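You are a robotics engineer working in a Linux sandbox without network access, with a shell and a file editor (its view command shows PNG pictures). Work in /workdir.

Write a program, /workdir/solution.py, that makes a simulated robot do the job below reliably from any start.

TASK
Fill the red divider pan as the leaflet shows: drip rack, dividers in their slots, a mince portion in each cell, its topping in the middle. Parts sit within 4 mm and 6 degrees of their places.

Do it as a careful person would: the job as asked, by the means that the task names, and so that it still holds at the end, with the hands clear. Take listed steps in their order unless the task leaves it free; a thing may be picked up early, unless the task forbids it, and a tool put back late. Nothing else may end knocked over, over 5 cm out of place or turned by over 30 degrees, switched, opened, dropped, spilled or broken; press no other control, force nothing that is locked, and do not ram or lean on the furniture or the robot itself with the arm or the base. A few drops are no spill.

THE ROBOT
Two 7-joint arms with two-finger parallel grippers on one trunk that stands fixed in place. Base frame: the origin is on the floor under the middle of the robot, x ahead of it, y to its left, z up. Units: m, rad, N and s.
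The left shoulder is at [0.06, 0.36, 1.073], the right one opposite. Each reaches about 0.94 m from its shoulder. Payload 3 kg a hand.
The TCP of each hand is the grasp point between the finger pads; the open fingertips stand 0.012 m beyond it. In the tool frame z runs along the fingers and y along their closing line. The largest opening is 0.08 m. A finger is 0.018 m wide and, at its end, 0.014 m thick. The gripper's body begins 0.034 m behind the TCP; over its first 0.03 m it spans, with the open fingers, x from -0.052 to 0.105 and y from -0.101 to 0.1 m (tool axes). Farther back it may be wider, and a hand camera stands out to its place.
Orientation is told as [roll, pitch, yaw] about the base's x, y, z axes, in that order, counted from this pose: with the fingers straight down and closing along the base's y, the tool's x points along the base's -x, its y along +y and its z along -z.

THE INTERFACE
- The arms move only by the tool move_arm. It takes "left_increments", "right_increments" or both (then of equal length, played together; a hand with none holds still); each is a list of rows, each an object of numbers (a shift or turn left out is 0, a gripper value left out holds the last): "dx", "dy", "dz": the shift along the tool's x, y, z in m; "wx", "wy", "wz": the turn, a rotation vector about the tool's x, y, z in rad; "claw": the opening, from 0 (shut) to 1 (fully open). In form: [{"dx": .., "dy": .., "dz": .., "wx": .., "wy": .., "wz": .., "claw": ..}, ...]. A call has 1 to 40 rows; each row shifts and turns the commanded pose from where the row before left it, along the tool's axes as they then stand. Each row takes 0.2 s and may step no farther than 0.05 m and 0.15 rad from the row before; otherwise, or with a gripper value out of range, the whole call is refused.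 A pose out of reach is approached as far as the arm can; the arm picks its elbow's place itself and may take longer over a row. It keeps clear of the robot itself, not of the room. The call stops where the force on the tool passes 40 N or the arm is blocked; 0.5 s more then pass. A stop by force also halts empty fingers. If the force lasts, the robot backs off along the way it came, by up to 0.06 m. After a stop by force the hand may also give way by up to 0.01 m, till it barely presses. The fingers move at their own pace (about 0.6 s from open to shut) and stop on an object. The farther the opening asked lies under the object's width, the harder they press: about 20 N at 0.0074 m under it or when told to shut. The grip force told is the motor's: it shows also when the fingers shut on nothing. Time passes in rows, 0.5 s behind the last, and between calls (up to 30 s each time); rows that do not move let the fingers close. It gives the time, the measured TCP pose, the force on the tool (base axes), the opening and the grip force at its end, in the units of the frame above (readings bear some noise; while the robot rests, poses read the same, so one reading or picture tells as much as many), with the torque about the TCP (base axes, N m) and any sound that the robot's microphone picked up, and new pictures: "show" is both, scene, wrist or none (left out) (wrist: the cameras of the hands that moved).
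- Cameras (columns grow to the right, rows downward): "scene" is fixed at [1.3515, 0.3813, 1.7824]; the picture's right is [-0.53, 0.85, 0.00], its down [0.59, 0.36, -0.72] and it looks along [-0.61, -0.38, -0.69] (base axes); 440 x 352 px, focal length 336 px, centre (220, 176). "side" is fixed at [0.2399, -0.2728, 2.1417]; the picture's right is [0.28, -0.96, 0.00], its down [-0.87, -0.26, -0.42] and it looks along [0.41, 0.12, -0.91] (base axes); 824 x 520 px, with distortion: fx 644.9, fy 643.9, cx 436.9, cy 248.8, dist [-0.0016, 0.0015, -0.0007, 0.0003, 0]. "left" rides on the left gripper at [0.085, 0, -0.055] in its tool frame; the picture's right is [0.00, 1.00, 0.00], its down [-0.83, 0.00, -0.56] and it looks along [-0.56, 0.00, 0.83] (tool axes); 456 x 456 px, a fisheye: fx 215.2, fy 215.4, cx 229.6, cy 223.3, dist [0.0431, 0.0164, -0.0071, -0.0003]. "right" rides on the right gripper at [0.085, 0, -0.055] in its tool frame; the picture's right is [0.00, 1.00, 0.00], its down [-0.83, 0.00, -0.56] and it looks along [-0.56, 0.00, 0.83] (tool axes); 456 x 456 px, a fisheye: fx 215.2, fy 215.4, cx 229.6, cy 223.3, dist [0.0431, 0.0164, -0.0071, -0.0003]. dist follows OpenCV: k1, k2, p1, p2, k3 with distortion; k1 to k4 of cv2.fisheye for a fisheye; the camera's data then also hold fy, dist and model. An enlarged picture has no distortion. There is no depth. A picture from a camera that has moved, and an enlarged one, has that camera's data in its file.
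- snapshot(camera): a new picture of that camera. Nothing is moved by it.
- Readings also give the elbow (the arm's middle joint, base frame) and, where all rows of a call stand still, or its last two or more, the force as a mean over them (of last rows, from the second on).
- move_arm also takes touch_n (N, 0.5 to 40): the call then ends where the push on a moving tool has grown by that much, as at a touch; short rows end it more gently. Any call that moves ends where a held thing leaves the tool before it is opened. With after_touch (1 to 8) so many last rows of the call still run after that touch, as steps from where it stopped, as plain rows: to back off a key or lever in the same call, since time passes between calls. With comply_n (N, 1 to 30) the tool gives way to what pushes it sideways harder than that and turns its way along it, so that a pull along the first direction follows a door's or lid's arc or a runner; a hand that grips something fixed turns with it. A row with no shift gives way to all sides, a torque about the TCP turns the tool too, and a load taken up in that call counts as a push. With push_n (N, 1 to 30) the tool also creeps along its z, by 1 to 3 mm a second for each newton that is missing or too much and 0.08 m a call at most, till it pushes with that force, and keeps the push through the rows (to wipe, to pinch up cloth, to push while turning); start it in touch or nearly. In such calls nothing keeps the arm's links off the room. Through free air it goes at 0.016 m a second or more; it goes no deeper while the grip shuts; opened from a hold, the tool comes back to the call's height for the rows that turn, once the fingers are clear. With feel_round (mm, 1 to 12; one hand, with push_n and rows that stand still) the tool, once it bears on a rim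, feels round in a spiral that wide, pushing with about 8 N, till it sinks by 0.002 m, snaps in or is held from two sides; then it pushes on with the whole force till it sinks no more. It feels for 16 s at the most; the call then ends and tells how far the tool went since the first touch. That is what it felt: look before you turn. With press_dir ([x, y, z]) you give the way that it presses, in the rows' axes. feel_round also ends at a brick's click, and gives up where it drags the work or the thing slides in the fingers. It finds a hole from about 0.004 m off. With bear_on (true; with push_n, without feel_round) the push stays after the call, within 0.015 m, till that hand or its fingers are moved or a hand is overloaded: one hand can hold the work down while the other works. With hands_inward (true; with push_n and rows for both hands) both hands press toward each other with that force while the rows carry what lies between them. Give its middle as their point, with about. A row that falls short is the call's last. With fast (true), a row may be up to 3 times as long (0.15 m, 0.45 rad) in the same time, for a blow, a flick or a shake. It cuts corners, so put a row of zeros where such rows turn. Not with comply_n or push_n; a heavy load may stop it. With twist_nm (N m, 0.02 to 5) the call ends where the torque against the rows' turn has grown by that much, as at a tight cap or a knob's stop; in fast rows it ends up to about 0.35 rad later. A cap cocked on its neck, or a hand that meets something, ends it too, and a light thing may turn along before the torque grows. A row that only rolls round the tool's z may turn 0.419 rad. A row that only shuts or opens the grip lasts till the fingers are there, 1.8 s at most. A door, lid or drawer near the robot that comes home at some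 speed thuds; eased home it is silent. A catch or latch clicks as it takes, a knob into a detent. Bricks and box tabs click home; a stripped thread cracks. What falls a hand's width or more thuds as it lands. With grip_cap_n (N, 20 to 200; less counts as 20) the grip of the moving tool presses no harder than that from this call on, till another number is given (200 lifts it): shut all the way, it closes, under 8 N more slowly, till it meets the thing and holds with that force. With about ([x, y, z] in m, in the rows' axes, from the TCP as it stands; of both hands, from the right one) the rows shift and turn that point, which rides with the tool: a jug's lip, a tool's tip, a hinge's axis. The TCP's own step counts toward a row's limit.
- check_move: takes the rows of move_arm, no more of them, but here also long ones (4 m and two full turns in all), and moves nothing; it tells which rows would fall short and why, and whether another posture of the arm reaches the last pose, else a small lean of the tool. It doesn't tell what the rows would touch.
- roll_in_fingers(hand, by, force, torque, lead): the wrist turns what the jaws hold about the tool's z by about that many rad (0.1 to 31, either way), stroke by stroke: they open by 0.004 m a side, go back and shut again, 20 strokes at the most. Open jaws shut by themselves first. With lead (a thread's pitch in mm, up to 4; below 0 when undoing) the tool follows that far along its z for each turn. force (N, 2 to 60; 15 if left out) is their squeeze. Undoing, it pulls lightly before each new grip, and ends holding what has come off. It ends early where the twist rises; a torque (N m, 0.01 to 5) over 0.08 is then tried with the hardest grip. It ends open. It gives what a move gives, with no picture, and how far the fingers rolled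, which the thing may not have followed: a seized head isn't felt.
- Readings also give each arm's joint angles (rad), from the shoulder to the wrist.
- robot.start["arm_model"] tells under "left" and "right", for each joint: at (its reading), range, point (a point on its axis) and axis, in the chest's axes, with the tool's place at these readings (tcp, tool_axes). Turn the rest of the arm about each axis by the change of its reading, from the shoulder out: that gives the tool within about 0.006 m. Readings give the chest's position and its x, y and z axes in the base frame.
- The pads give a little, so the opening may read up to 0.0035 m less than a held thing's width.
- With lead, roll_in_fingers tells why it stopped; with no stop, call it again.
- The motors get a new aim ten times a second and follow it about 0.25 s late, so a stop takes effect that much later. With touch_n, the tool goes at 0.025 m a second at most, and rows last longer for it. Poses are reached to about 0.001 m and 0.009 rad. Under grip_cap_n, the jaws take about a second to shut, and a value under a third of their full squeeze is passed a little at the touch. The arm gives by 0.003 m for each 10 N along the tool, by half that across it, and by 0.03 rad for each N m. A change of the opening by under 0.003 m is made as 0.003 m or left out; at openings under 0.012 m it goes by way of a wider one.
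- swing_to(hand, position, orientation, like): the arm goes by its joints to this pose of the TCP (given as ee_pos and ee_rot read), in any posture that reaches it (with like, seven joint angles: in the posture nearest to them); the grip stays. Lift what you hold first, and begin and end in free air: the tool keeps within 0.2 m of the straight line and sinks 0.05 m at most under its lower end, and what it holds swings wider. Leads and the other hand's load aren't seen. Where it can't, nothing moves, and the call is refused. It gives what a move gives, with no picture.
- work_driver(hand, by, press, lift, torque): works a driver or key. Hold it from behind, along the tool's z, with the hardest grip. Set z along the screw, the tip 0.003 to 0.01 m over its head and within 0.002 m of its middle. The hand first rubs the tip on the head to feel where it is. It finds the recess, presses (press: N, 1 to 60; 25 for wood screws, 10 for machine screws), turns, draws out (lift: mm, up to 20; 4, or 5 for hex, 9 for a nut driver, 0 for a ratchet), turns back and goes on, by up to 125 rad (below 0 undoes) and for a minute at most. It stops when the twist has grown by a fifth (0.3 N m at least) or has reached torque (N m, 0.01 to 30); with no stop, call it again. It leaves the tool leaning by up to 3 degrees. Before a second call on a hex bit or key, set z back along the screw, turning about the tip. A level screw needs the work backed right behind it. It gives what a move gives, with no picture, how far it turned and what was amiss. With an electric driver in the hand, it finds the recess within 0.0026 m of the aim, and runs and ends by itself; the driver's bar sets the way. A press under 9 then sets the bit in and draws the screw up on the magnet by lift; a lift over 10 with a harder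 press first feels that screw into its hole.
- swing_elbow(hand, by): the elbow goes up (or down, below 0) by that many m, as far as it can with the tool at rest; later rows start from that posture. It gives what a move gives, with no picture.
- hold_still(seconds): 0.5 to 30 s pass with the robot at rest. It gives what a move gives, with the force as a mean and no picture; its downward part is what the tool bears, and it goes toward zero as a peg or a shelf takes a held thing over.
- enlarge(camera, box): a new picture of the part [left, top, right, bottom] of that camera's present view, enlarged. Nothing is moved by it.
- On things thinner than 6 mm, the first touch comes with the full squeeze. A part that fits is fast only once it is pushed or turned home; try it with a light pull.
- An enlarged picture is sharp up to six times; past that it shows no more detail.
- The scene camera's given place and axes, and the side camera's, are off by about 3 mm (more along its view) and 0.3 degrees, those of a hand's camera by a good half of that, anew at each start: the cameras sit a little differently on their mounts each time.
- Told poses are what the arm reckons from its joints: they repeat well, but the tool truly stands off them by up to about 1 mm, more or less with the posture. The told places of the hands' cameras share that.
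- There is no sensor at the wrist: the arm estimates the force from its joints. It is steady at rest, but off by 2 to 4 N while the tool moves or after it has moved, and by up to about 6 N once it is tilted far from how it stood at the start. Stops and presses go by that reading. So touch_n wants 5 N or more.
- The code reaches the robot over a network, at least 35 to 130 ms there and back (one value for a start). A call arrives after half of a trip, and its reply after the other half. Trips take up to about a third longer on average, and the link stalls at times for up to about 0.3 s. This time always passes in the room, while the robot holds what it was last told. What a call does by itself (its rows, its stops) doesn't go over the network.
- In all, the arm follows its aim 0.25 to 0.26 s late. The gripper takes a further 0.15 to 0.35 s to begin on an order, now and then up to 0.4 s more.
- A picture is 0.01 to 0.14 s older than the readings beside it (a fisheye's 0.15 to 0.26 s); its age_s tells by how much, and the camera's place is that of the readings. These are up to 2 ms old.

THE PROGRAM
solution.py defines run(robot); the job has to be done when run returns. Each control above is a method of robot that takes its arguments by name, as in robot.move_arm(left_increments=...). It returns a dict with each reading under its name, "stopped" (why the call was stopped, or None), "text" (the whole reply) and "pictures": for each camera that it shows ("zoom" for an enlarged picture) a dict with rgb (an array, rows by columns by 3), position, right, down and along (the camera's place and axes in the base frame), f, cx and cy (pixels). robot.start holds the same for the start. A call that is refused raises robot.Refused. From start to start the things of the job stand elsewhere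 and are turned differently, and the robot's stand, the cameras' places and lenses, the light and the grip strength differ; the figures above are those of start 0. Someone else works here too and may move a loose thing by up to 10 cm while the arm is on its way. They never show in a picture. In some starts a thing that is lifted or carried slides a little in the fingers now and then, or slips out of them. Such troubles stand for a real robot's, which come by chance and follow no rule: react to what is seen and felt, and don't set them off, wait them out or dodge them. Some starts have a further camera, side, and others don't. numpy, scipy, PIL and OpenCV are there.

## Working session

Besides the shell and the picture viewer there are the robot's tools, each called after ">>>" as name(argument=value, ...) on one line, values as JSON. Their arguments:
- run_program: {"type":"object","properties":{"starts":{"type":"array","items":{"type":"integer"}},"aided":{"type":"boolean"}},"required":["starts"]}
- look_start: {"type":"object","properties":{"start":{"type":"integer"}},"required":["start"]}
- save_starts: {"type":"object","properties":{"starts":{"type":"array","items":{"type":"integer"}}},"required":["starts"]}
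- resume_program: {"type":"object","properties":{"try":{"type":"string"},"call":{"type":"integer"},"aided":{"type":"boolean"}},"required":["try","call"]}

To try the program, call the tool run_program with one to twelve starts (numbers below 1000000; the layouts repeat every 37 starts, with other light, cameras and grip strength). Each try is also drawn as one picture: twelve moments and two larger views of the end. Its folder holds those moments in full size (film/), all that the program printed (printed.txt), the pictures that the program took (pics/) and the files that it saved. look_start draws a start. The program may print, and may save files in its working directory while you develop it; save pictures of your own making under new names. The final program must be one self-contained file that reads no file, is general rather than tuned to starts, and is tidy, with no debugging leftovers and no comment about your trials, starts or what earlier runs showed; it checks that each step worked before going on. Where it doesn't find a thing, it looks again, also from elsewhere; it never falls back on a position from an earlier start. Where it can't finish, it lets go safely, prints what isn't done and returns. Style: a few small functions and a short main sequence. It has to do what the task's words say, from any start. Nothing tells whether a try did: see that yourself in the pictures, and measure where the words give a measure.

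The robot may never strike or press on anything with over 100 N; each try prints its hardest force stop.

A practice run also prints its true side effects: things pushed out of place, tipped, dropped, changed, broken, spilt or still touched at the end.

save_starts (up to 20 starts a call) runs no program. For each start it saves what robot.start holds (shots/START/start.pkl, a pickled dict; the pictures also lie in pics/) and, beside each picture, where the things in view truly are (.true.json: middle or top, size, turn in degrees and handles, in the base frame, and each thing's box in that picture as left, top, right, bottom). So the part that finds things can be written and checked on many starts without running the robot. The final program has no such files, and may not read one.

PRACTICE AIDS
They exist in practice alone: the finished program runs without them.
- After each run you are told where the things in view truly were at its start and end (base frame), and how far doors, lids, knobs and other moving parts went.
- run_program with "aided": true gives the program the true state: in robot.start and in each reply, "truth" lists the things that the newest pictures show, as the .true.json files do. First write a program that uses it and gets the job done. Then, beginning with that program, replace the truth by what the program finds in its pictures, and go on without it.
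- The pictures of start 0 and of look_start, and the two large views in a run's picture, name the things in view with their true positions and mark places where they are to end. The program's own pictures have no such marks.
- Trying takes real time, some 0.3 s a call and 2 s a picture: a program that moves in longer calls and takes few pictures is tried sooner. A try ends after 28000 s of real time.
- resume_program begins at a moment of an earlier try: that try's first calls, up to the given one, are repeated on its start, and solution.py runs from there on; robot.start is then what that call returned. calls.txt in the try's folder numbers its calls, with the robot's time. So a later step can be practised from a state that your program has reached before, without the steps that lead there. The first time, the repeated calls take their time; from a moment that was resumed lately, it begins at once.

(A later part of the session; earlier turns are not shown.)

View /workdir/out/leaf.png

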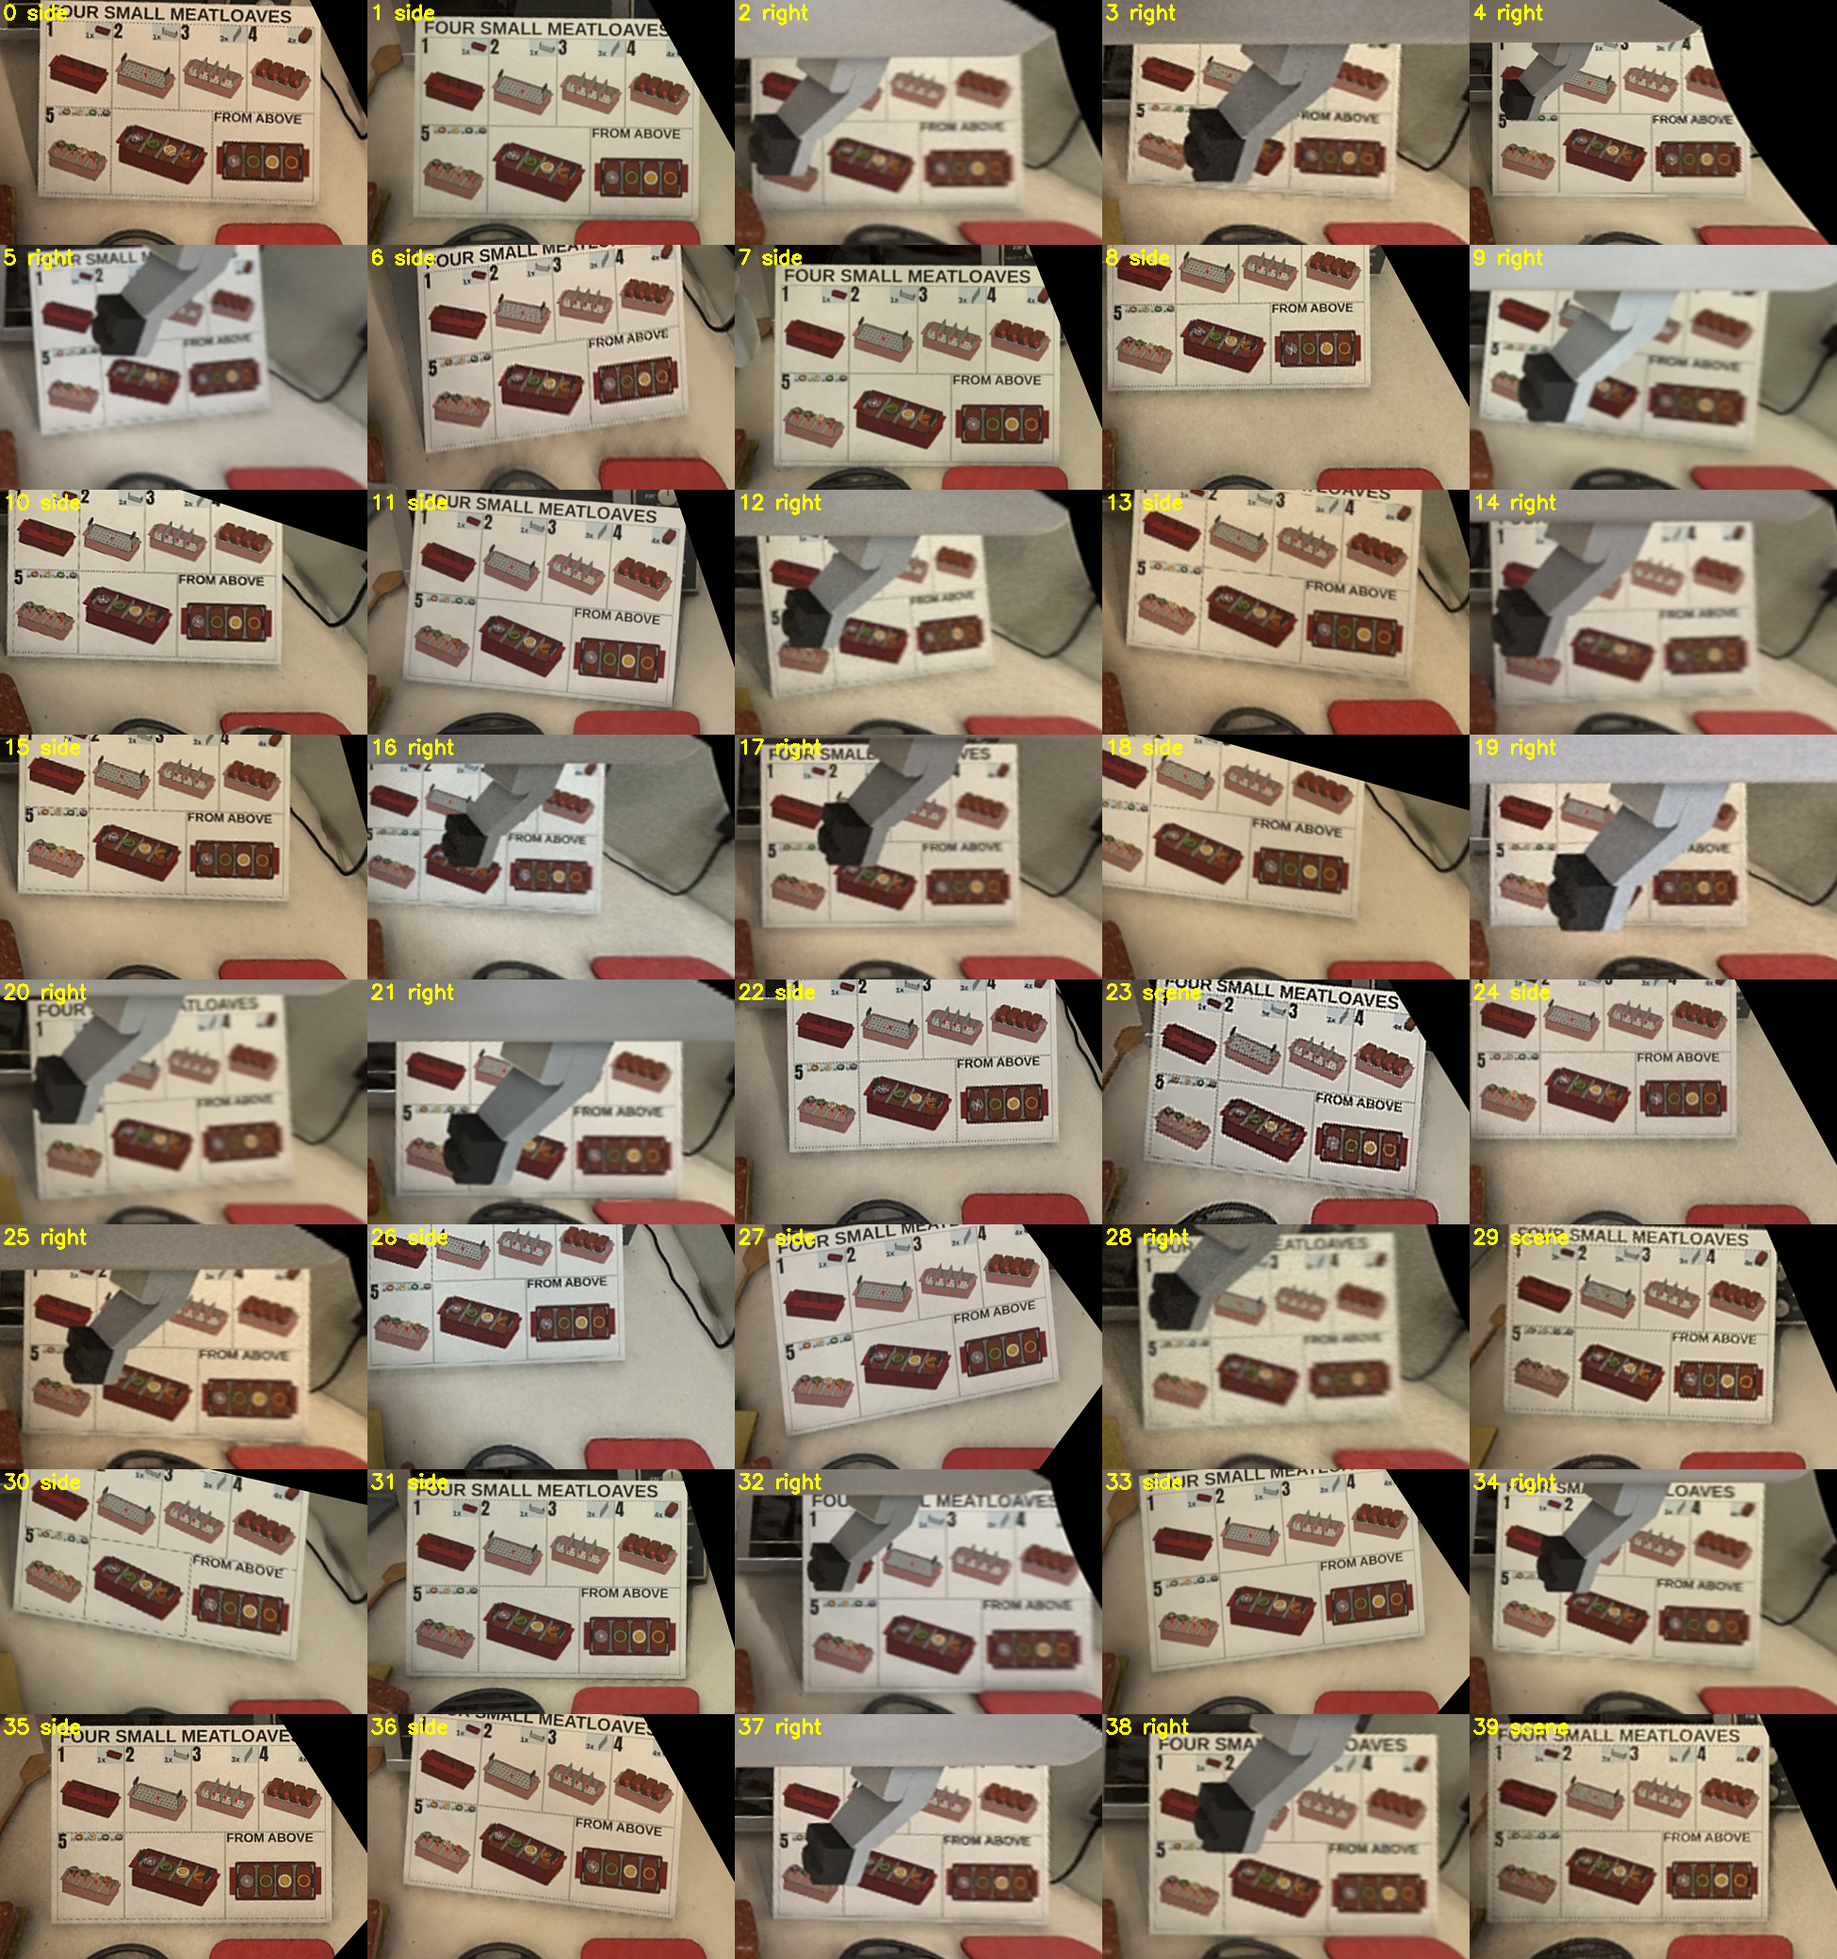

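```bash
cd /workdir; cat > dev/base.py <<'E'
import pickle, time
import numpy as np, cv2
from scipy.spatial.transform import Rotation as Rot
DOWN=np.diag([-1.,1,-1])
def pose(p,yaw=0,pitch=0,roll=0):
    T=np.eye(4); T[:3,:3]=Rot.from_euler('z',yaw).as_matrix()@Rot.from_euler('xy',[roll,pitch]).as_matrix()@DOWN; T[:3,3]=p; return T
def read(r,h):
    T=np.eye(4); T[:3,:3]=Rot.from_euler('xyz',r[h+'_ee_rot']).as_matrix()@DOWN; T[:3,3]=r[h+'_ee_pos']; return T
def rows(A,B,step=.04,turn=.12,claw=None):
    rv=Rot.from_matrix(A[:3,:3].T@B[:3,:3]).as_rotvec(); d=B[:3,3]-A[:3,3]
    n=max(1,int(np.ceil(max(np.linalg.norm(d)/step,np.linalg.norm(rv)/turn))))
    out=[]
    for i in range(n):
        R=A[:3,:3]@Rot.from_rotvec(rv*i/n).as_matrix()
        s=R.T@d/n
        r=dict(zip(('dx','dy','dz','wx','wy','wz'),map(float,[*s,*(rv/n)])))
        if claw is not None: r['claw']=claw
        out.append(r)
    return out
class B:
    def __init__(s,robot): s.r=robot; s.last=robot.start; s.n=0; s.log=[]
    def go(s,h,T,claw=None,step=.04,**k):
        R=rows(read(s.last,h),T,step,claw=claw)
        while R:
            s.last=s.r.move_arm(**{h+'_increments':R[:40]},**k); R=R[40:]
        M=read(s.last,h)
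        print('go',h,T[:3,3].round(4),'err',((M[:3,3]-T[:3,3])*1e3).round(1),(Rot.from_matrix(M[:3,:3]@T[:3,:3].T).as_rotvec()*1e3).round(0),s.last['stopped'],'t',s.last['time_s'],'F',s.last[h+'_wrist_force'],'gap',s.last[h+'_finger_gap'],s.last[h+'_grasp_force'])
        return s.last
    def claw(s,h,w,**k):
        s.last=s.r.move_arm(**{h+'_increments':[{'claw':w/.08}]},**k)
        print('claw',h,w,'gap',s.last[h+'_finger_gap'],s.last[h+'_grasp_force'],s.last['stopped'],s.last['time_s'])
        return s.last
    def save(s,name,r):
        pickle.dump((r,{k:v for k,v in s.last.items() if k!='pictures'}),open(f'{s.n:02d}_{name}.pkl','wb')); s.n+=1
        return r
    def snap(s,c,name=''): return s.save(name+c,s.r.snapshot(camera=c))
    def zoom(s,c,box,name=''): return s.save(name+'z'+c,s.r.enlarge(camera=c,box=[int(b) for b in box]))
E
cat dev/base.py > solution.py; cat >> solution.py <<'E'
def run(robot):
    b=B(robot)
    print([a for a in dir(robot) if not a.startswith('_')])
    r=b.go('left',pose([.72,.41,1.12])); print(r['text'])
    r=b.snap('left'); print(r['text'], r.keys())
    r=b.zoom('left',[80,80,380,380]); print(r['text'],{k:(v if k!='rgb' else v.shape) for k,v in r['pictures']['zoom'].items()})
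    r=b.zoom('left',[130,130,330,230]); print(r['text'],{k:(v if k!='rgb' else v.shape) for k,v in r['pictures']['zoom'].items()})
    r=b.zoom('left',[300,200,420,320]); print(r['text'],{k:(v if k!='rgb' else v.shape) for k,v in r['pictures']['zoom'].items()})
    b.go('left',pose([.62,.41,1.02]))
    b.snap('left'); b.zoom('left',[110,130,350,370]); b.zoom('left',[130,210,250,330])
    b.go('left',pose([.62,.41,1.12]))
    b.go('left',pose([.74,.135,1.10]))
    b.snap('left'); b.zoom('left',[80,80,380,380]); b.zoom('left',[170,160,290,280])
    b.go('left',pose([.74,.135,1.06],yaw=-np.pi/2))
    b.snap('left'); b.zoom('left',[80,50,380,350])
    b.go('left',pose([.74,.135,1.12],yaw=-np.pi/2))
    b.go('left',pose([.75,.36,1.08],yaw=np.pi/2))
    b.snap('left'); b.zoom('left',[110,130,350,370])
    b.go('right',pose([.72,-.2,1.06]))
    b.snap('right'); b.zoom('right',[80,80,380,380])
    b.go('right',pose([.66,-.27,1.0]))
    b.snap('right'); b.zoom('right',[100,80,360,340])
    b.go('right',pose([.66,-.27,1.2]))
    b.go('right',pose([.55,.0,1.2],yaw=np.pi/2,pitch=-.6))
    b.go('left',pose([.55,.3,1.15]))
    b.snap('right'); b.zoom('right',[130,150,330,350])
    b.go('left',pose([.55,.3,1.15],yaw=np.pi/2))
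    b.snap('right'); b.zoom('right',[130,150,330,350])
    print(robot.check_move(right_increments=[{'dx':-.9}])['text'])
E
```

```text
(no output)
```

>>> run_program(starts=[0], aided=true)

```text
start 0: the program ran to its end; ended at 35 s after 36 calls; force stops 0; side effects: none; picture: runs/004_start0/film.png
truly, at the start (base frame, m): red divider pan middle [0.74, 0.135, 0.953], turned -90.0 degrees; drip rack middle [0.765, 0.41, 0.964], turned -90.0 degrees; pan divider middle [0.673, 0.465, 0.946], turned -90.0 degrees; pan divider middle [0.673, 0.33, 0.946], turned -90.0 degrees; pan divider middle [0.63, 0.4, 0.946], turned -90.0 degrees; mince portion middle [0.765, -0.052, 0.943], turned -88.0 degrees; onion slice middle [0.685, -0.214, 0.927], turned -7.0 degrees; mince portion middle [0.765, -0.128, 0.943], turned -93.0 degrees; green pepper ring middle [0.632, 0.203, 0.927], turned 77.0 degrees; mince portion middle [0.647, -0.112, 0.943], turned 96.0 degrees; boiled egg slice middle [0.627, -0.318, 0.924], turned -17.0 degrees; mince portion middle [0.765, -0.28, 0.943], turned -91.0 degrees; orange pepper ring middle [0.632, 0.104, 0.927], turned 108.0 degrees; long yellow board middle [0.715, 0.11, 0.922], turned -90.0 degrees
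truly, at the end (base frame, m): red divider pan middle [0.74, 0.135, 0.953], turned -90.0 degrees; drip rack middle [0.765, 0.41, 0.964], turned -90.0 degrees; pan divider middle [0.673, 0.465, 0.946], turned -90.0 degrees; pan divider middle [0.673, 0.33, 0.946], turned -90.0 degrees; pan divider middle [0.63, 0.4, 0.946], turned -90.0 degrees; mince portion middle [0.765, -0.052, 0.943], turned -88.0 degrees; onion slice middle [0.685, -0.214, 0.927], turned -7.0 degrees; mince portion middle [0.765, -0.128, 0.943], turned -93.0 degrees; green pepper ring middle [0.632, 0.203, 0.927], turned 77.0 degrees; mince portion middle [0.647, -0.112, 0.943], turned 96.0 degrees; boiled egg slice middle [0.627, -0.318, 0.924], turned -17.0 degrees; mince portion middle [0.765, -0.28, 0.943], turned -91.0 degrees; orange pepper ring middle [0.632, 0.104, 0.927], turned 108.0 degrees; long yellow board middle [0.715, 0.11, 0.922], turned -90.0 degrees
.0003, -0.0002, 1.0]]
taken dict_keys(['stopped', 'text', 'taken', 'truth', 'pictures'])
1.07 times; it has an f, cx and cy of its own {'position': array([0.6343, 0.4102, 1.1745]), 'right': array([8.e-04, 1.e+00, 1.e-04]), 'down': array([ 8.279e-01, -8.000e-04,  5.608e-01]), 'along': array([ 5.608e-01, -4.000e-04, -8.279e-01]), 'f': 230.0, 'cx': 226.9, 'cy': 213.7, 'age_s': 0.222, 'rgb': (456, 456, 3)}
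2.01 times; it has an f, cx and cy of its own {'position': array([0.6343, 0.4102, 1.1742]), 'right': array([8.e-04, 1.e+00, 1.e-04]), 'down': array([ 8.281e-01, -8.000e-04,  5.606e-01]), 'along': array([ 5.606e-01, -3.000e-04, -8.281e-01]), 'f': 433.2, 'cx': 226.8, 'cy': 326.9, 'age_s': 0.202, 'rgb': (456, 456, 3)}
2.35 times; it has an f, cx and cy of its own {'position': array([0.6343, 0.4102, 1.1743]), 'right': array([8.e-04, 1.e+00, 1.e-04]), 'down': array([ 8.280e-01, -8.000e-04,  5.608e-01]), 'along': array([ 5.608e-01, -3.000e-04, -8.280e-01]), 'f': 505.1, 'cx': -171.4, 'cy': 104.2, 'age_s': 0.205, 'rgb': (456, 456, 3)}
go left [0.62 0.41 1.02] err [-0.3 -0.4 -0.3] [ 0.  0. -2.] None t 4.9 F [0.3, 0.7, 0.9] gap 0.0801 0.0
go left [0.62 0.41 1.12] err [-0.6 -0.4 -1.1] [-0.  2.  7.] None t 6.6 F [-0.6, -0.9, -0.5] gap 0.0801 0.1
go left [0.74  0.135 1.1  ] err [0.  0.3 0.8] [ 4. -7.  2.] None t 8.8 F [-1.0, 0.7, 0.8] gap 0.0801 0.1
go left [0.74  0.135 1.06 ] err [ 0.6  0.1 -0.7] [ 0.  7. -5.] None t 12.7 F [-0.8, 1.2, 1.8] gap 0.0801 0.1
go left [0.74  0.135 1.12 ] err [-1.  -0.4  0.4] [-4. -4. -1.] None t 14.1 F [-1.2, -0.7, 1.4] gap 0.0801 0.1
go left [0.75 0.36 1.08] err [ -2.1 -33.5   5. ] [ -5.   4. 459.] None t 20.4 F [-1.1, 0.7, 1.2] gap 0.0801 0.0
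go right [ 0.72 -0.2   1.06] err [ 0.5  0.5 -0.4] [0. 1. 0.] None t 23.1 F [-1.6, 0.6, 0.8] gap 0.0801 0.1
go right [ 0.66 -0.27  1.  ] err [-1.3 -0.6  0. ] [ 2. -2.  0.] None t 24.6 F [-1.5, 1.0, -0.4] gap 0.0801 0.1
go right [ 0.66 -0.27  1.2 ] err [1.1 0.7 0.2] [0. 0. 0.] None t 26.8 F [-0.9, 1.4, 0.2] gap 0.0801 0.0
go right [0.55 0.   1.2 ] err [ 0.8  0.1 -0.7] [-5. -0.  2.] None t 30.2 F [-1.7, 1.1, -0.4] gap 0.0801 0.0
go left [0.55 0.3  1.15] err [196.1  29.1 -65. ] [-1.000e+00  8.000e+00  2.021e+03] None t 31.8 F [-1.2, -1.7, 1.8] gap 0.0801 0.1
go left [0.55 0.3  1.15] err [ 1.  -1.4 -0.3] [ 4. -5.  7.] None t 33.9 F [-2.5, 0.7, 1.7] gap 0.0801 0.0
right hand would fall short: row 1 (row 1: the arm is stretched; short by 0.638 m and 0.0 rad; no clear posture reaches the last pose from here)
```

```bash
cd /workdir; ls runs/004_start0 runs/004_start0/*/; head -c 2500 runs/004_start0/printed.txt; cat runs/004_start0/calls.txt | cut -c1-200 | tail -14
```

```text
runs/004_start0:
00_left.pkl
01_zleft.pkl
02_zleft.pkl
03_zleft.pkl
04_left.pkl
05_zleft.pkl
06_zleft.pkl
07_left.pkl
08_zleft.pkl
09_zleft.pkl
10_left.pkl
11_zleft.pkl
12_left.pkl
13_zleft.pkl
14_right.pkl
15_zright.pkl
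16_right.pkl
17_zright.pkl
18_right.pkl
19_zright.pkl
20_right.pkl
21_zright.pkl
calls.txt
film
film.png
pics
printed.txt
solution.py

runs/004_start0/film/:
00_0s.png
01_5s.png
02_5s.png
03_13s.png
04_13s.png
05_20s.png
06_20s.png
07_27s.png
08_27s.png
09_32s.png
10_32s.png
11_35s.png

runs/004_start0/pics/:
000_left.json
000_left.png
000_right.json
000_right.png
000_scene.json
000_scene.png
000_side.json
000_side.png
002_left.json
002_left.png
003_zoom.json
003_zoom.png
004_zoom.json
004_zoom.png
005_zoom.json
005_zoom.png
007_left.json
007_left.png
009_zoom.json
009_zoom.png
010_zoom.json
010_zoom.png
013_left.json
013_left.png
014_zoom.json
014_zoom.png
015_zoom.json
015_zoom.png
018_left.json
018_left.png
019_zoom.json
019_zoom.png
023_left.json
023_left.png
024_zoom.json
024_zoom.png
026_right.json
026_right.png
027_zoom.json
027_zoom.png
029_right.json
029_right.png
030_zoom.json
030_zoom.png
036_right.json
036_right.png
037_zoom.json
037_zoom.png
039_right.json
039_right.png
040_zoom.json
040_zoom.png
['Refused', 'start']
go left [0.72 0.41 1.12] err [0.4 0.5 0.5] [ 0.  2. -2.] None t 2.5 F [-1.6, -0.3, 1.4] gap 0.0801 0.1
time_s: 2.5
left_ee_pos: [0.7204, 0.4105, 1.1205]
left_ee_rot: [0.0, 0.002, -0.002]
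left_wrist_force: [-1.6, -0.3, 1.4]
left_torque: [0.02, -0.2, -0.06]
left_finger_gap: 0.0801
left_grasp_force: 0.1
left_joint angles: [-0.084, 0.339, 0.009, 1.485, -0.003, 1.319, -0.077]
left_elbow: [0.2423, 0.3751, 1.3441]
right_ee_pos: [0.5014, -0.1778, 1.2395]
right_ee_rot: [0.0, 0.0, 0.0]
right_wrist_force: [-1.1, -1.2, 0.8]
right_torque: [0.13, -0.17, -0.02]
right_finger_gap: 0.0801
right_grasp_force: 0.0
right_joint angles: [0.223, -0.258, 0.145, 1.918, 0.037, 1.478, 0.361]
right_elbow: [0.0559, -0.3489, 1.399]
left joints allow a turn about the tool's z of: [3.665, -2.269]
chest position: [-0.0003, -0.0003, 1.073]
chest axes: [[1.0, 0.0, 0.0003], [0.0, 1.0, 0.0002], [-0.0003, -0.0002, 1.0]]
taken dict_keys(['stopped', 'text', 'taken', 'truth', 'pictures'])
1.07 times; it has an f, cx and cy of its own {'position': array([0.6343, 0.4102, 1.1745]), 'right': array([8.e-04, 1.e+00, 1.e-04]), 'down': array([ 8.279e-01, -8.000e-04,  5.608e-01]), 'along': array([ 5.608e-01, -4.000e-04, -8.279e-01]), 'f': 230.0, 'cx': 226.9, 'cy': 213.7, 'age_s': 0.222, 'rgb': (456, 456, 3)}
2.01 times; it has an f, cx and cy of its own {'position': array([0.6343, 0.4102, 1.1742]), 'right': array([8.e-04, 1.e+00, 1.e-04]), 'down': array([ 8.281e-01, -8.000e-04,  5.606e-01]), 'along': array([ 5.606e-01, -3.000e-04, -8.281e-01]), 'f': 433.2, 'cx': 226.8, 'cy': 326.9, 'age_s': 0.202, 'rgb': (456, 456, 3)}
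2.35 times; it has an f, cx and cy of its own {'position': array([0.6343, 0.4102, 1.1743]), 'right': array([8.e-04, 1.e+00, 1.e-04]), 'down': array([ 8.280e-01, -8.000e-04,  5.608e-01]), 'along': array([ 5.608e-01, -3.000e-04, -8.280e-01]), 'f': 505.1, 'cx': -171.4, 'cy': 104.2, 'age_s': 0.205, 'rgb': (456, 456, 3)}
go left [0.62 0.41 1.02] err [-0.3 -0.4 -0.3] [ 0.  0. -2.] None t 4.9 F [0.3, 0.7, 0.9] gap 0.0801 0.0
go left [0.62 0.41 1.12] err [-0.6 -0.4 -1.1] [-0.  2.  7.] None t 6.6 F [-0.6, -0.9, -0.5] gap 0.0801 0.1
go left [0.74  0.135 1.1  ] err [0.  0.3 0.8] [ 4. -7.  2.] None t 8.8 F [-1.0, 0.7, 0.8] gap 0.0801 0.1
go left [0.74  0.135 1.06 ] err [ 0.6  0.1 -0.7] [ 0.  7. -5.] None t 12.7 F [-0.8, 1.2, 1.8] gap 0.0801 0.1
go left [0.74  0.135 1.12 ] err [-1.  -0.4  0.4] [-4. -4. -1.] None t 14.1 F [-1.2, -0.7, 1.4] gap 0.0801 0.1
go left [0.75 0.36 1.08] err [ 23 23.2 s snapshot
24 23.4 s enlarge
25 24.6 s move_arm
26 24.8 s snapshot
27 24.9 s enlarge
28 26.8 s move_arm
29 30.2 s move_arm
30 31.8 s move_arm
31 31.9 s snapshot
32 32.0 s enlarge
33 33.9 s move_arm
34 34.0 s snapshot
35 34.2 s enlarge
36 34.5 s check_move
```

```bash
cd /workdir; cat > dev/mont.py <<'E'
import sys,cv2,numpy as np
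out,cols,sc=sys.argv[1],int(sys.argv[2]),float(sys.argv[3])
ims=[]
for f in sys.argv[4:]:
    im=cv2.imread(f); n=int(456*sc); k=n/max(im.shape[:2]); im=cv2.resize(im,None,fx=k,fy=k,interpolation=cv2.INTER_CUBIC if k>1 else cv2.INTER_AREA)
    c=np.zeros((n,n,3),np.uint8); c[:im.shape[0],:im.shape[1]]=im[:n,:n]
    cv2.putText(c,f.split('/')[-1][:-4],(3,14),0,.5,(0,255,255),1); ims.append(c)
while len(ims)%cols: ims.append(np.zeros_like(ims[0]))
cv2.imwrite(out,np.vstack([np.hstack(ims[i:i+cols]) for i in range(0,len(ims),cols)]))
E
cd runs/004_start0/pics; python3 /workdir/dev/mont.py /workdir/out/a.png 4 1 002_left.png 004_zoom.png 007_left.png 009_zoom.png 010_zoom.png 013_left.png 015_zoom.png 018_left.png 024_zoom.png 026_right.png 027_zoom.png 030_zoom.png 036_right.png 037_zoom.png 039_right.png 040_zoom.png
```

```text
(no output)
```

View /workdir/out/a.png

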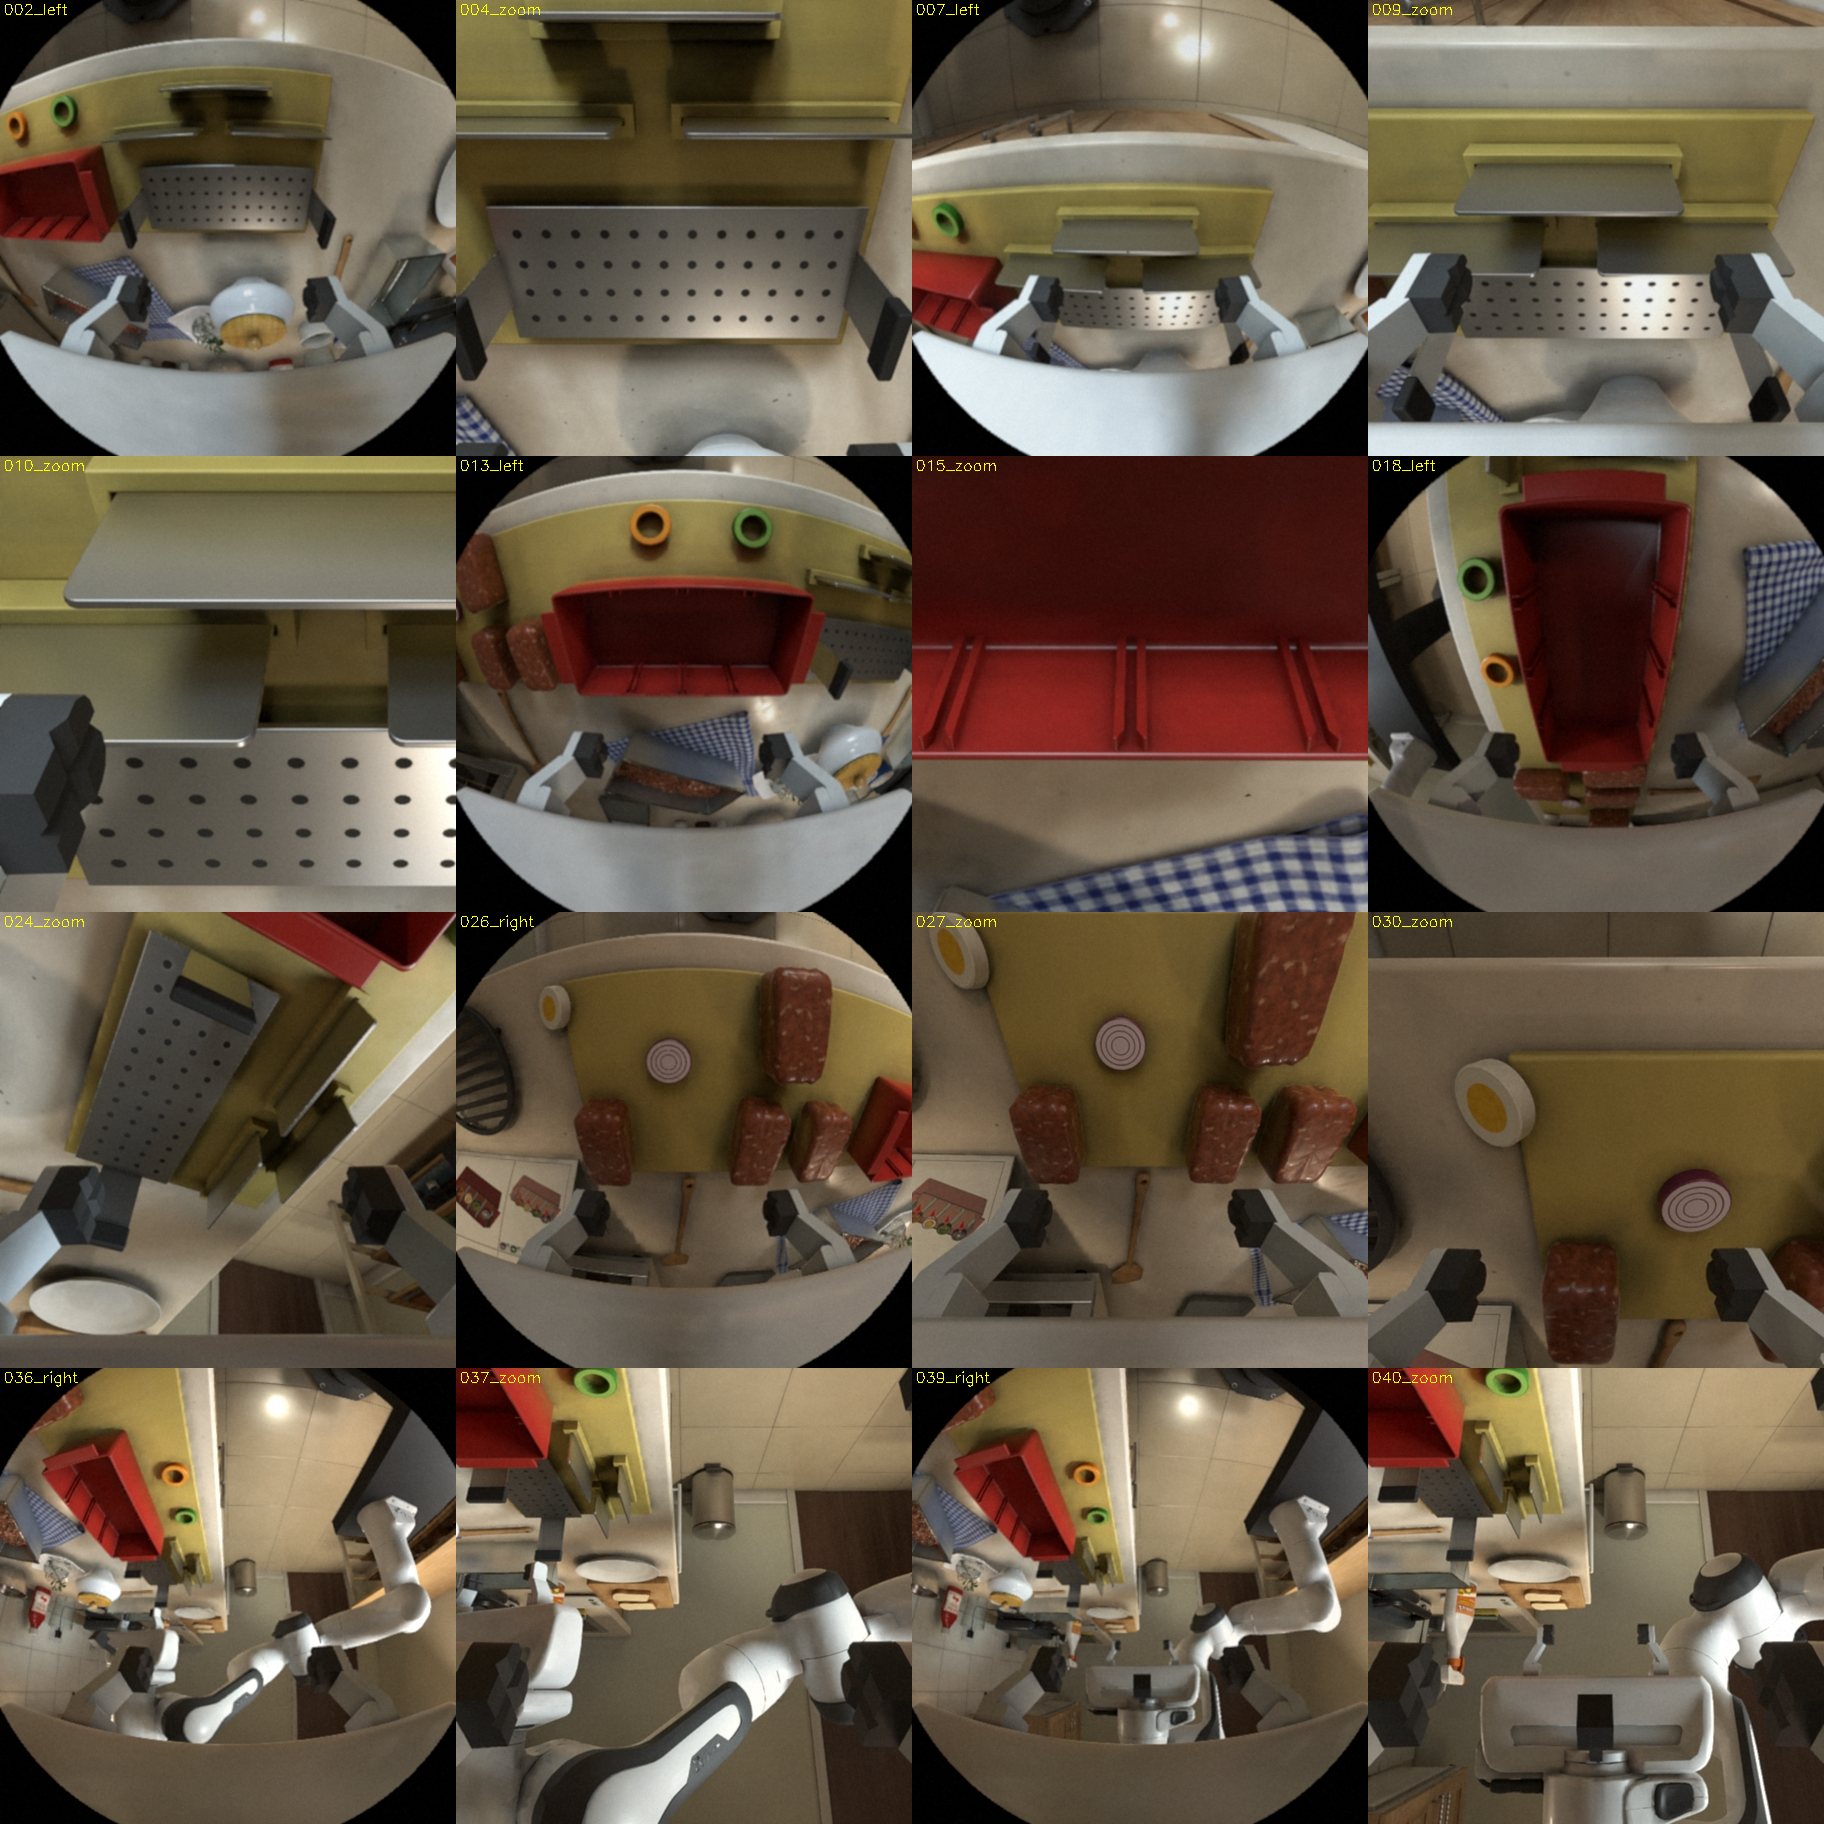

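```bash
cd /workdir; cat >> dev/base.py <<'E'
    def at(s,c,P,half,name=''):
        T=read(s.last,c); C=T[:3,3]+T[:3,:3]@[.085,0,-.055]
        A=T[:3,:3]@np.array([[0,1,0],[-.8277,0,-.5611],[-.5611,0,.8277]]).T
        x,y,z=(np.array(P)-C)@A; r=np.hypot(x,y)+1e-9; th=np.arctan2(r,z); td=th*(1+.0431*th**2+.0164*th**4-.0071*th**6)
        u,v=229.6+215.2*td*x/r,223.3+215.4*td*y/r
        return s.zoom(c,[max(0,u-half),max(0,v-half),min(455,u+half),min(455,v+half)],name)
E
cat dev/base.py > solution.py; cat >> solution.py <<'E'
def run(robot):
    b=B(robot); H=np.pi/2
    # rack from above, several turns
    b.go('left',pose([.72,.41,1.14])); b.at('left',[.765,.41,.93],110)
    b.go('left',pose([.76,.39,1.14],yaw=-H)); b.at('left',[.765,.41,.93],110)
    b.at('left',[.765,.30,.98],40)
    b.go('left',pose([.76,.41,1.14],yaw=-2*H+.3)); b.at('left',[.765,.41,.93],110)
    b.go('left',pose([.76,.41,1.14],yaw=-H))
    b.go('left',pose([.76,.41,1.14]))
    b.go('left',pose([.76,.44,1.14],yaw=H)); b.at('left',[.765,.41,.93],110)
    b.go('left',pose([.76,.44,1.14]))
    b.go('left',pose([.765,.60,1.1],yaw=0)); b.at('left',[.765,.52,.96],70)
    b.go('left',pose([.70,.62,1.1],yaw=-H))
    b.go('left',pose([.70,.62,.96],yaw=-H)); b.at('left',[.765,.52,.96],60); b.at('left',[.673,.50,.945],38)
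    b.go('left',pose([.70,.62,1.1],yaw=-H))
    b.go('left',pose([.53,.46,1.1]))
    b.go('left',pose([.53,.46,.96])); b.at('left',[.63,.40,.945],70);b.at('left',[.765,.52,.96],38)
    b.go('left',pose([.53,.46,1.1]))
    # pan
    b.go('left',pose([.78,.135,1.12],pitch=.25)); b.at('left',[.74,.135,.95],130)
    b.go('left',pose([.76,.135,1.06])); b.at('left',[.79,.135,.955],38); b.at('left',[.79,.19,.955],38);b.at('left',[.78,.24,.955],45)
    b.go('left',pose([.76,.135,1.10],yaw=-H)); b.at('left',[.74,.135,.95],130); b.at('left',[.79,.135,.96],38);b.at('left',[.74,.02,.96],55)
    b.go('left',pose([.70,.135,1.10],yaw=-2*H+.01)); b.at('left',[.74,.135,.95],150); b.at('left',[.69,.135,.96],38)
    b.go('left',pose([.70,.135,1.10],yaw=-H))
    b.go('left',pose([.60,.135,1.10]))
    b.go('left',pose([.57,.15,.96])); b.at('left',[.74,.135,.95],100);b.at('left',[.632,.104,.927],38);b.at('left',[.632,.203,.927],38)
    b.go('left',pose([.66,.15,1.06]));b.at('left',[.632,.104,.927],38);b.at('left',[.632,.203,.927],38)
    b.go('left',pose([.55,.35,1.15]))
    b.go('right',pose([.78,-.28,1.08],pitch=.2)); b.at('right',[.765,-.28,.94],60);b.at('right',[.685,-.214,.93],38);b.at('right',[.627,-.318,.93],38)
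    b.go('right',pose([.62,-.26,1.05]))
    b.go('right',pose([.62,-.24,.975])); b.at('right',[.765,-.28,.94],45);b.at('right',[.685,-.214,.93],38);b.at('right',[.647,-.112,.94],70)
    b.go('right',pose([.55,-.1,1.2]))
    b.go('right',pose([.55,-.05,1.2],yaw=H,pitch=-.9))
    b.go('left',pose([.55,.22,1.15]));b.at('right',[.55,.22,1.2],70)
    b.go('left',pose([.55,.22,1.15],yaw=H));b.at('right',[.55,.22,1.2],70);b.at('right',[.55,.22,1.16],38)
E
```

```text
(no output)
```

>>> run_program(starts=[0])

```text
start 0: the program ran to its end; ended at 80 s after 63 calls; force stops 0; side effects: none; picture: runs/005_start0/film.png
truly, at the start (base frame, m): red divider pan middle [0.74, 0.135, 0.953], turned -90.0 degrees; drip rack middle [0.765, 0.41, 0.964], turned -90.0 degrees; pan divider middle [0.673, 0.465, 0.946], turned -90.0 degrees; pan divider middle [0.673, 0.33, 0.946], turned -90.0 degrees; pan divider middle [0.63, 0.4, 0.946], turned -90.0 degrees; mince portion middle [0.765, -0.052, 0.943], turned -88.0 degrees; onion slice middle [0.685, -0.214, 0.927], turned -7.0 degrees; mince portion middle [0.765, -0.128, 0.943], turned -93.0 degrees; green pepper ring middle [0.632, 0.203, 0.927], turned 77.0 degrees; mince portion middle [0.647, -0.112, 0.943], turned 96.0 degrees; boiled egg slice middle [0.627, -0.318, 0.924], turned -17.0 degrees; mince portion middle [0.765, -0.28, 0.943], turned -91.0 degrees; orange pepper ring middle [0.632, 0.104, 0.927], turned 108.0 degrees; long yellow board middle [0.715, 0.11, 0.922], turned -90.0 degrees
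truly, at the end (base frame, m): red divider pan middle [0.74, 0.135, 0.953], turned -90.0 degrees; drip rack middle [0.765, 0.41, 0.964], turned -90.0 degrees; pan divider middle [0.673, 0.465, 0.946], turned -90.0 degrees; pan divider middle [0.673, 0.33, 0.946], turned -90.0 degrees; pan divider middle [0.63, 0.4, 0.946], turned -90.0 degrees; mince portion middle [0.765, -0.052, 0.943], turned -88.0 degrees; onion slice middle [0.685, -0.214, 0.927], turned -7.0 degrees; mince portion middle [0.765, -0.128, 0.943], turned -93.0 degrees; green pepper ring middle [0.632, 0.203, 0.927], turned 77.0 degrees; mince portion middle [0.647, -0.112, 0.943], turned 96.0 degrees; boiled egg slice middle [0.627, -0.318, 0.924], turned -17.0 degrees; mince portion middle [0.765, -0.28, 0.943], turned -91.0 degrees; orange pepper ring middle [0.632, 0.104, 0.927], turned 108.0 degrees; long yellow board middle [0.715, 0.11, 0.922], turned -90.0 degrees
p 0.0801 0.1
go left [0.765 0.6   1.1  ] err [ 0.2 -0.5  0.8] [-3.  0. -3.] None t 23.9 F [-1.7, -1.1, 1.7] gap 0.0801 0.0
go left [0.7  0.62 1.1 ] err [-0.2  0.1 -1.6] [ 2. -5.  2.] None t 27.5 F [-0.6, 0.5, 0.6] gap 0.0801 0.0
go left [0.7  0.62 0.96] err [-0.7 -0.3  0.4] [-0. -2. -1.] None t 28.9 F [-1.3, -0.1, 1.1] gap 0.0801 0.1
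go left [0.7  0.62 1.1 ] err [ 0.5  0.2 -0.3] [ 0.  0. -1.] None t 30.7 F [-3.3, 1.6, 0.3] gap 0.0801 0.0
go left [0.53 0.46 1.1 ] err [ 0.7 -0.5  0.3] [-0.  2.  7.] None t 34.1 F [-2.2, 0.8, 0.9] gap 0.0801 0.1
go left [0.53 0.46 0.96] err [-0.1 -0.2  0.5] [ 2.  2. -5.] None t 35.5 F [-3.0, -0.5, 2.8] gap 0.0801 0.1
go left [0.53 0.46 1.1 ] err [-0.1 -0.1 -0.1] [-2. -0.  2.] None t 37.3 F [-0.2, -0.4, 0.4] gap 0.0801 0.1
go left [0.78  0.135 1.12 ] err [-32.6  41.7  -3.6] [  0. -32.   0.] None t 40.3 F [1.4, 0.2, 1.7] gap 0.0801 0.1
go left [0.76  0.135 1.06 ] err [-0.1  0.4  0.7] [2. 0. 0.] None t 41.8 F [-2.7, 0.7, 1.9] gap 0.0801 0.1
go left [0.76  0.135 1.1  ] err [-0.4  0.   0. ] [-2. -3. -1.] None t 45.6 F [-1.3, -0.8, -0.8] gap 0.0801 0.0
go left [0.7   0.135 1.1  ] err [ 0.2  0.2 -0.5] [ 1.  0. -4.] None t 49.3 F [-0.5, 2.8, 1.0] gap 0.0801 0.1
go left [0.7   0.135 1.1  ] err [ 0.6  0.1 -0.7] [-0.  5.  7.] None t 53.0 F [-0.9, 0.4, 1.3] gap 0.0801 0.1
go left [0.6   0.135 1.1  ] err [ 0.  -0.3 -0.7] [ 0. -7.  0.] None t 56.5 F [0.5, 0.7, 0.0] gap 0.0801 0.2
go left [0.57 0.15 0.96] err [-1.5  0.1  0.1] [ 2.  2. -2.] None t 57.9 F [-1.7, 1.5, 2.4] gap 0.0801 0.1
go left [0.66 0.15 1.06] err [ 0.8  0.5 -0.8] [ 2.  7. -2.] None t 59.8 F [-2.5, -0.8, 0.1] gap 0.0801 0.1
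go left [0.55 0.35 1.15] err [-1.3  0.3 -0.4] [-7. -2.  5.] None t 62.1 F [-1.9, -1.6, 0.4] gap 0.0801 0.0
go right [ 0.78 -0.28  1.08] err [-0.2 -0.4  0. ] [-2. -5. -4.] None t 64.7 F [-2.6, -0.7, 0.1] gap 0.0801 0.1
go right [ 0.62 -0.26  1.05] err [-0.5 -0.1  1.1] [3. 2. 4.] None t 67.1 F [-1.0, 1.4, 0.3] gap 0.0801 0.0
go right [ 0.62  -0.24   0.975] err [-0.7 -0.3 -0.1] [2. 5. 4.] None t 68.1 F [-1.6, 0.8, 0.3] gap 0.0801 0.0
go right [ 0.55 -0.1   1.2 ] err [ 1.   1.8 -0.9] [-7. -3. -8.] None t 70.6 F [-0.5, -0.4, 0.1] gap 0.0801 0.0
go right [ 0.55 -0.05  1.2 ] err [-0.9 -0.5  0.7] [ 8. -3.  6.] None t 74.2 F [0.1, -0.7, 0.9] gap 0.0801 0.0
go left [0.55 0.22 1.15] err [-0.1  0.1 -0.4] [-2.  0. -2.] None t 75.7 F [-0.5, 1.7, 2.7] gap 0.0801 0.0
go left [0.55 0.22 1.15] err [ 0.3  0.1 -0.3] [-2. -0.  1.] None t 79.3 F [-2.4, 0.1, 1.0] gap 0.0801 0.0
```

```bash
cd /workdir/runs/005_start0/pics; python3 /workdir/dev/mont.py /workdir/out/a.png 4 1 $(ls *zoom.png | head -16);  python3 /workdir/dev/mont.py /workdir/out/b.png 4 1 $(ls *zoom.png | tail -n +17); ls ..| grep pkl | tr '\n' ' '
```

```text
00_zleft.pkl 01_zleft.pkl 02_zleft.pkl 03_zleft.pkl 04_zleft.pkl 05_zleft.pkl 06_zleft.pkl 07_zleft.pkl 08_zleft.pkl 09_zleft.pkl 10_zleft.pkl 11_zleft.pkl 12_zleft.pkl 13_zleft.pkl 14_zleft.pkl 15_zleft.pkl 16_zleft.pkl 17_zleft.pkl 18_zleft.pkl 19_zleft.pkl 20_zleft.pkl 21_zleft.pkl 22_zleft.pkl 23_zleft.pkl 24_zright.pkl 25_zright.pkl 26_zright.pkl 27_zright.pkl 28_zright.pkl 29_zright.pkl 30_zright.pkl 31_zright.pkl 32_zright.pkl 
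```

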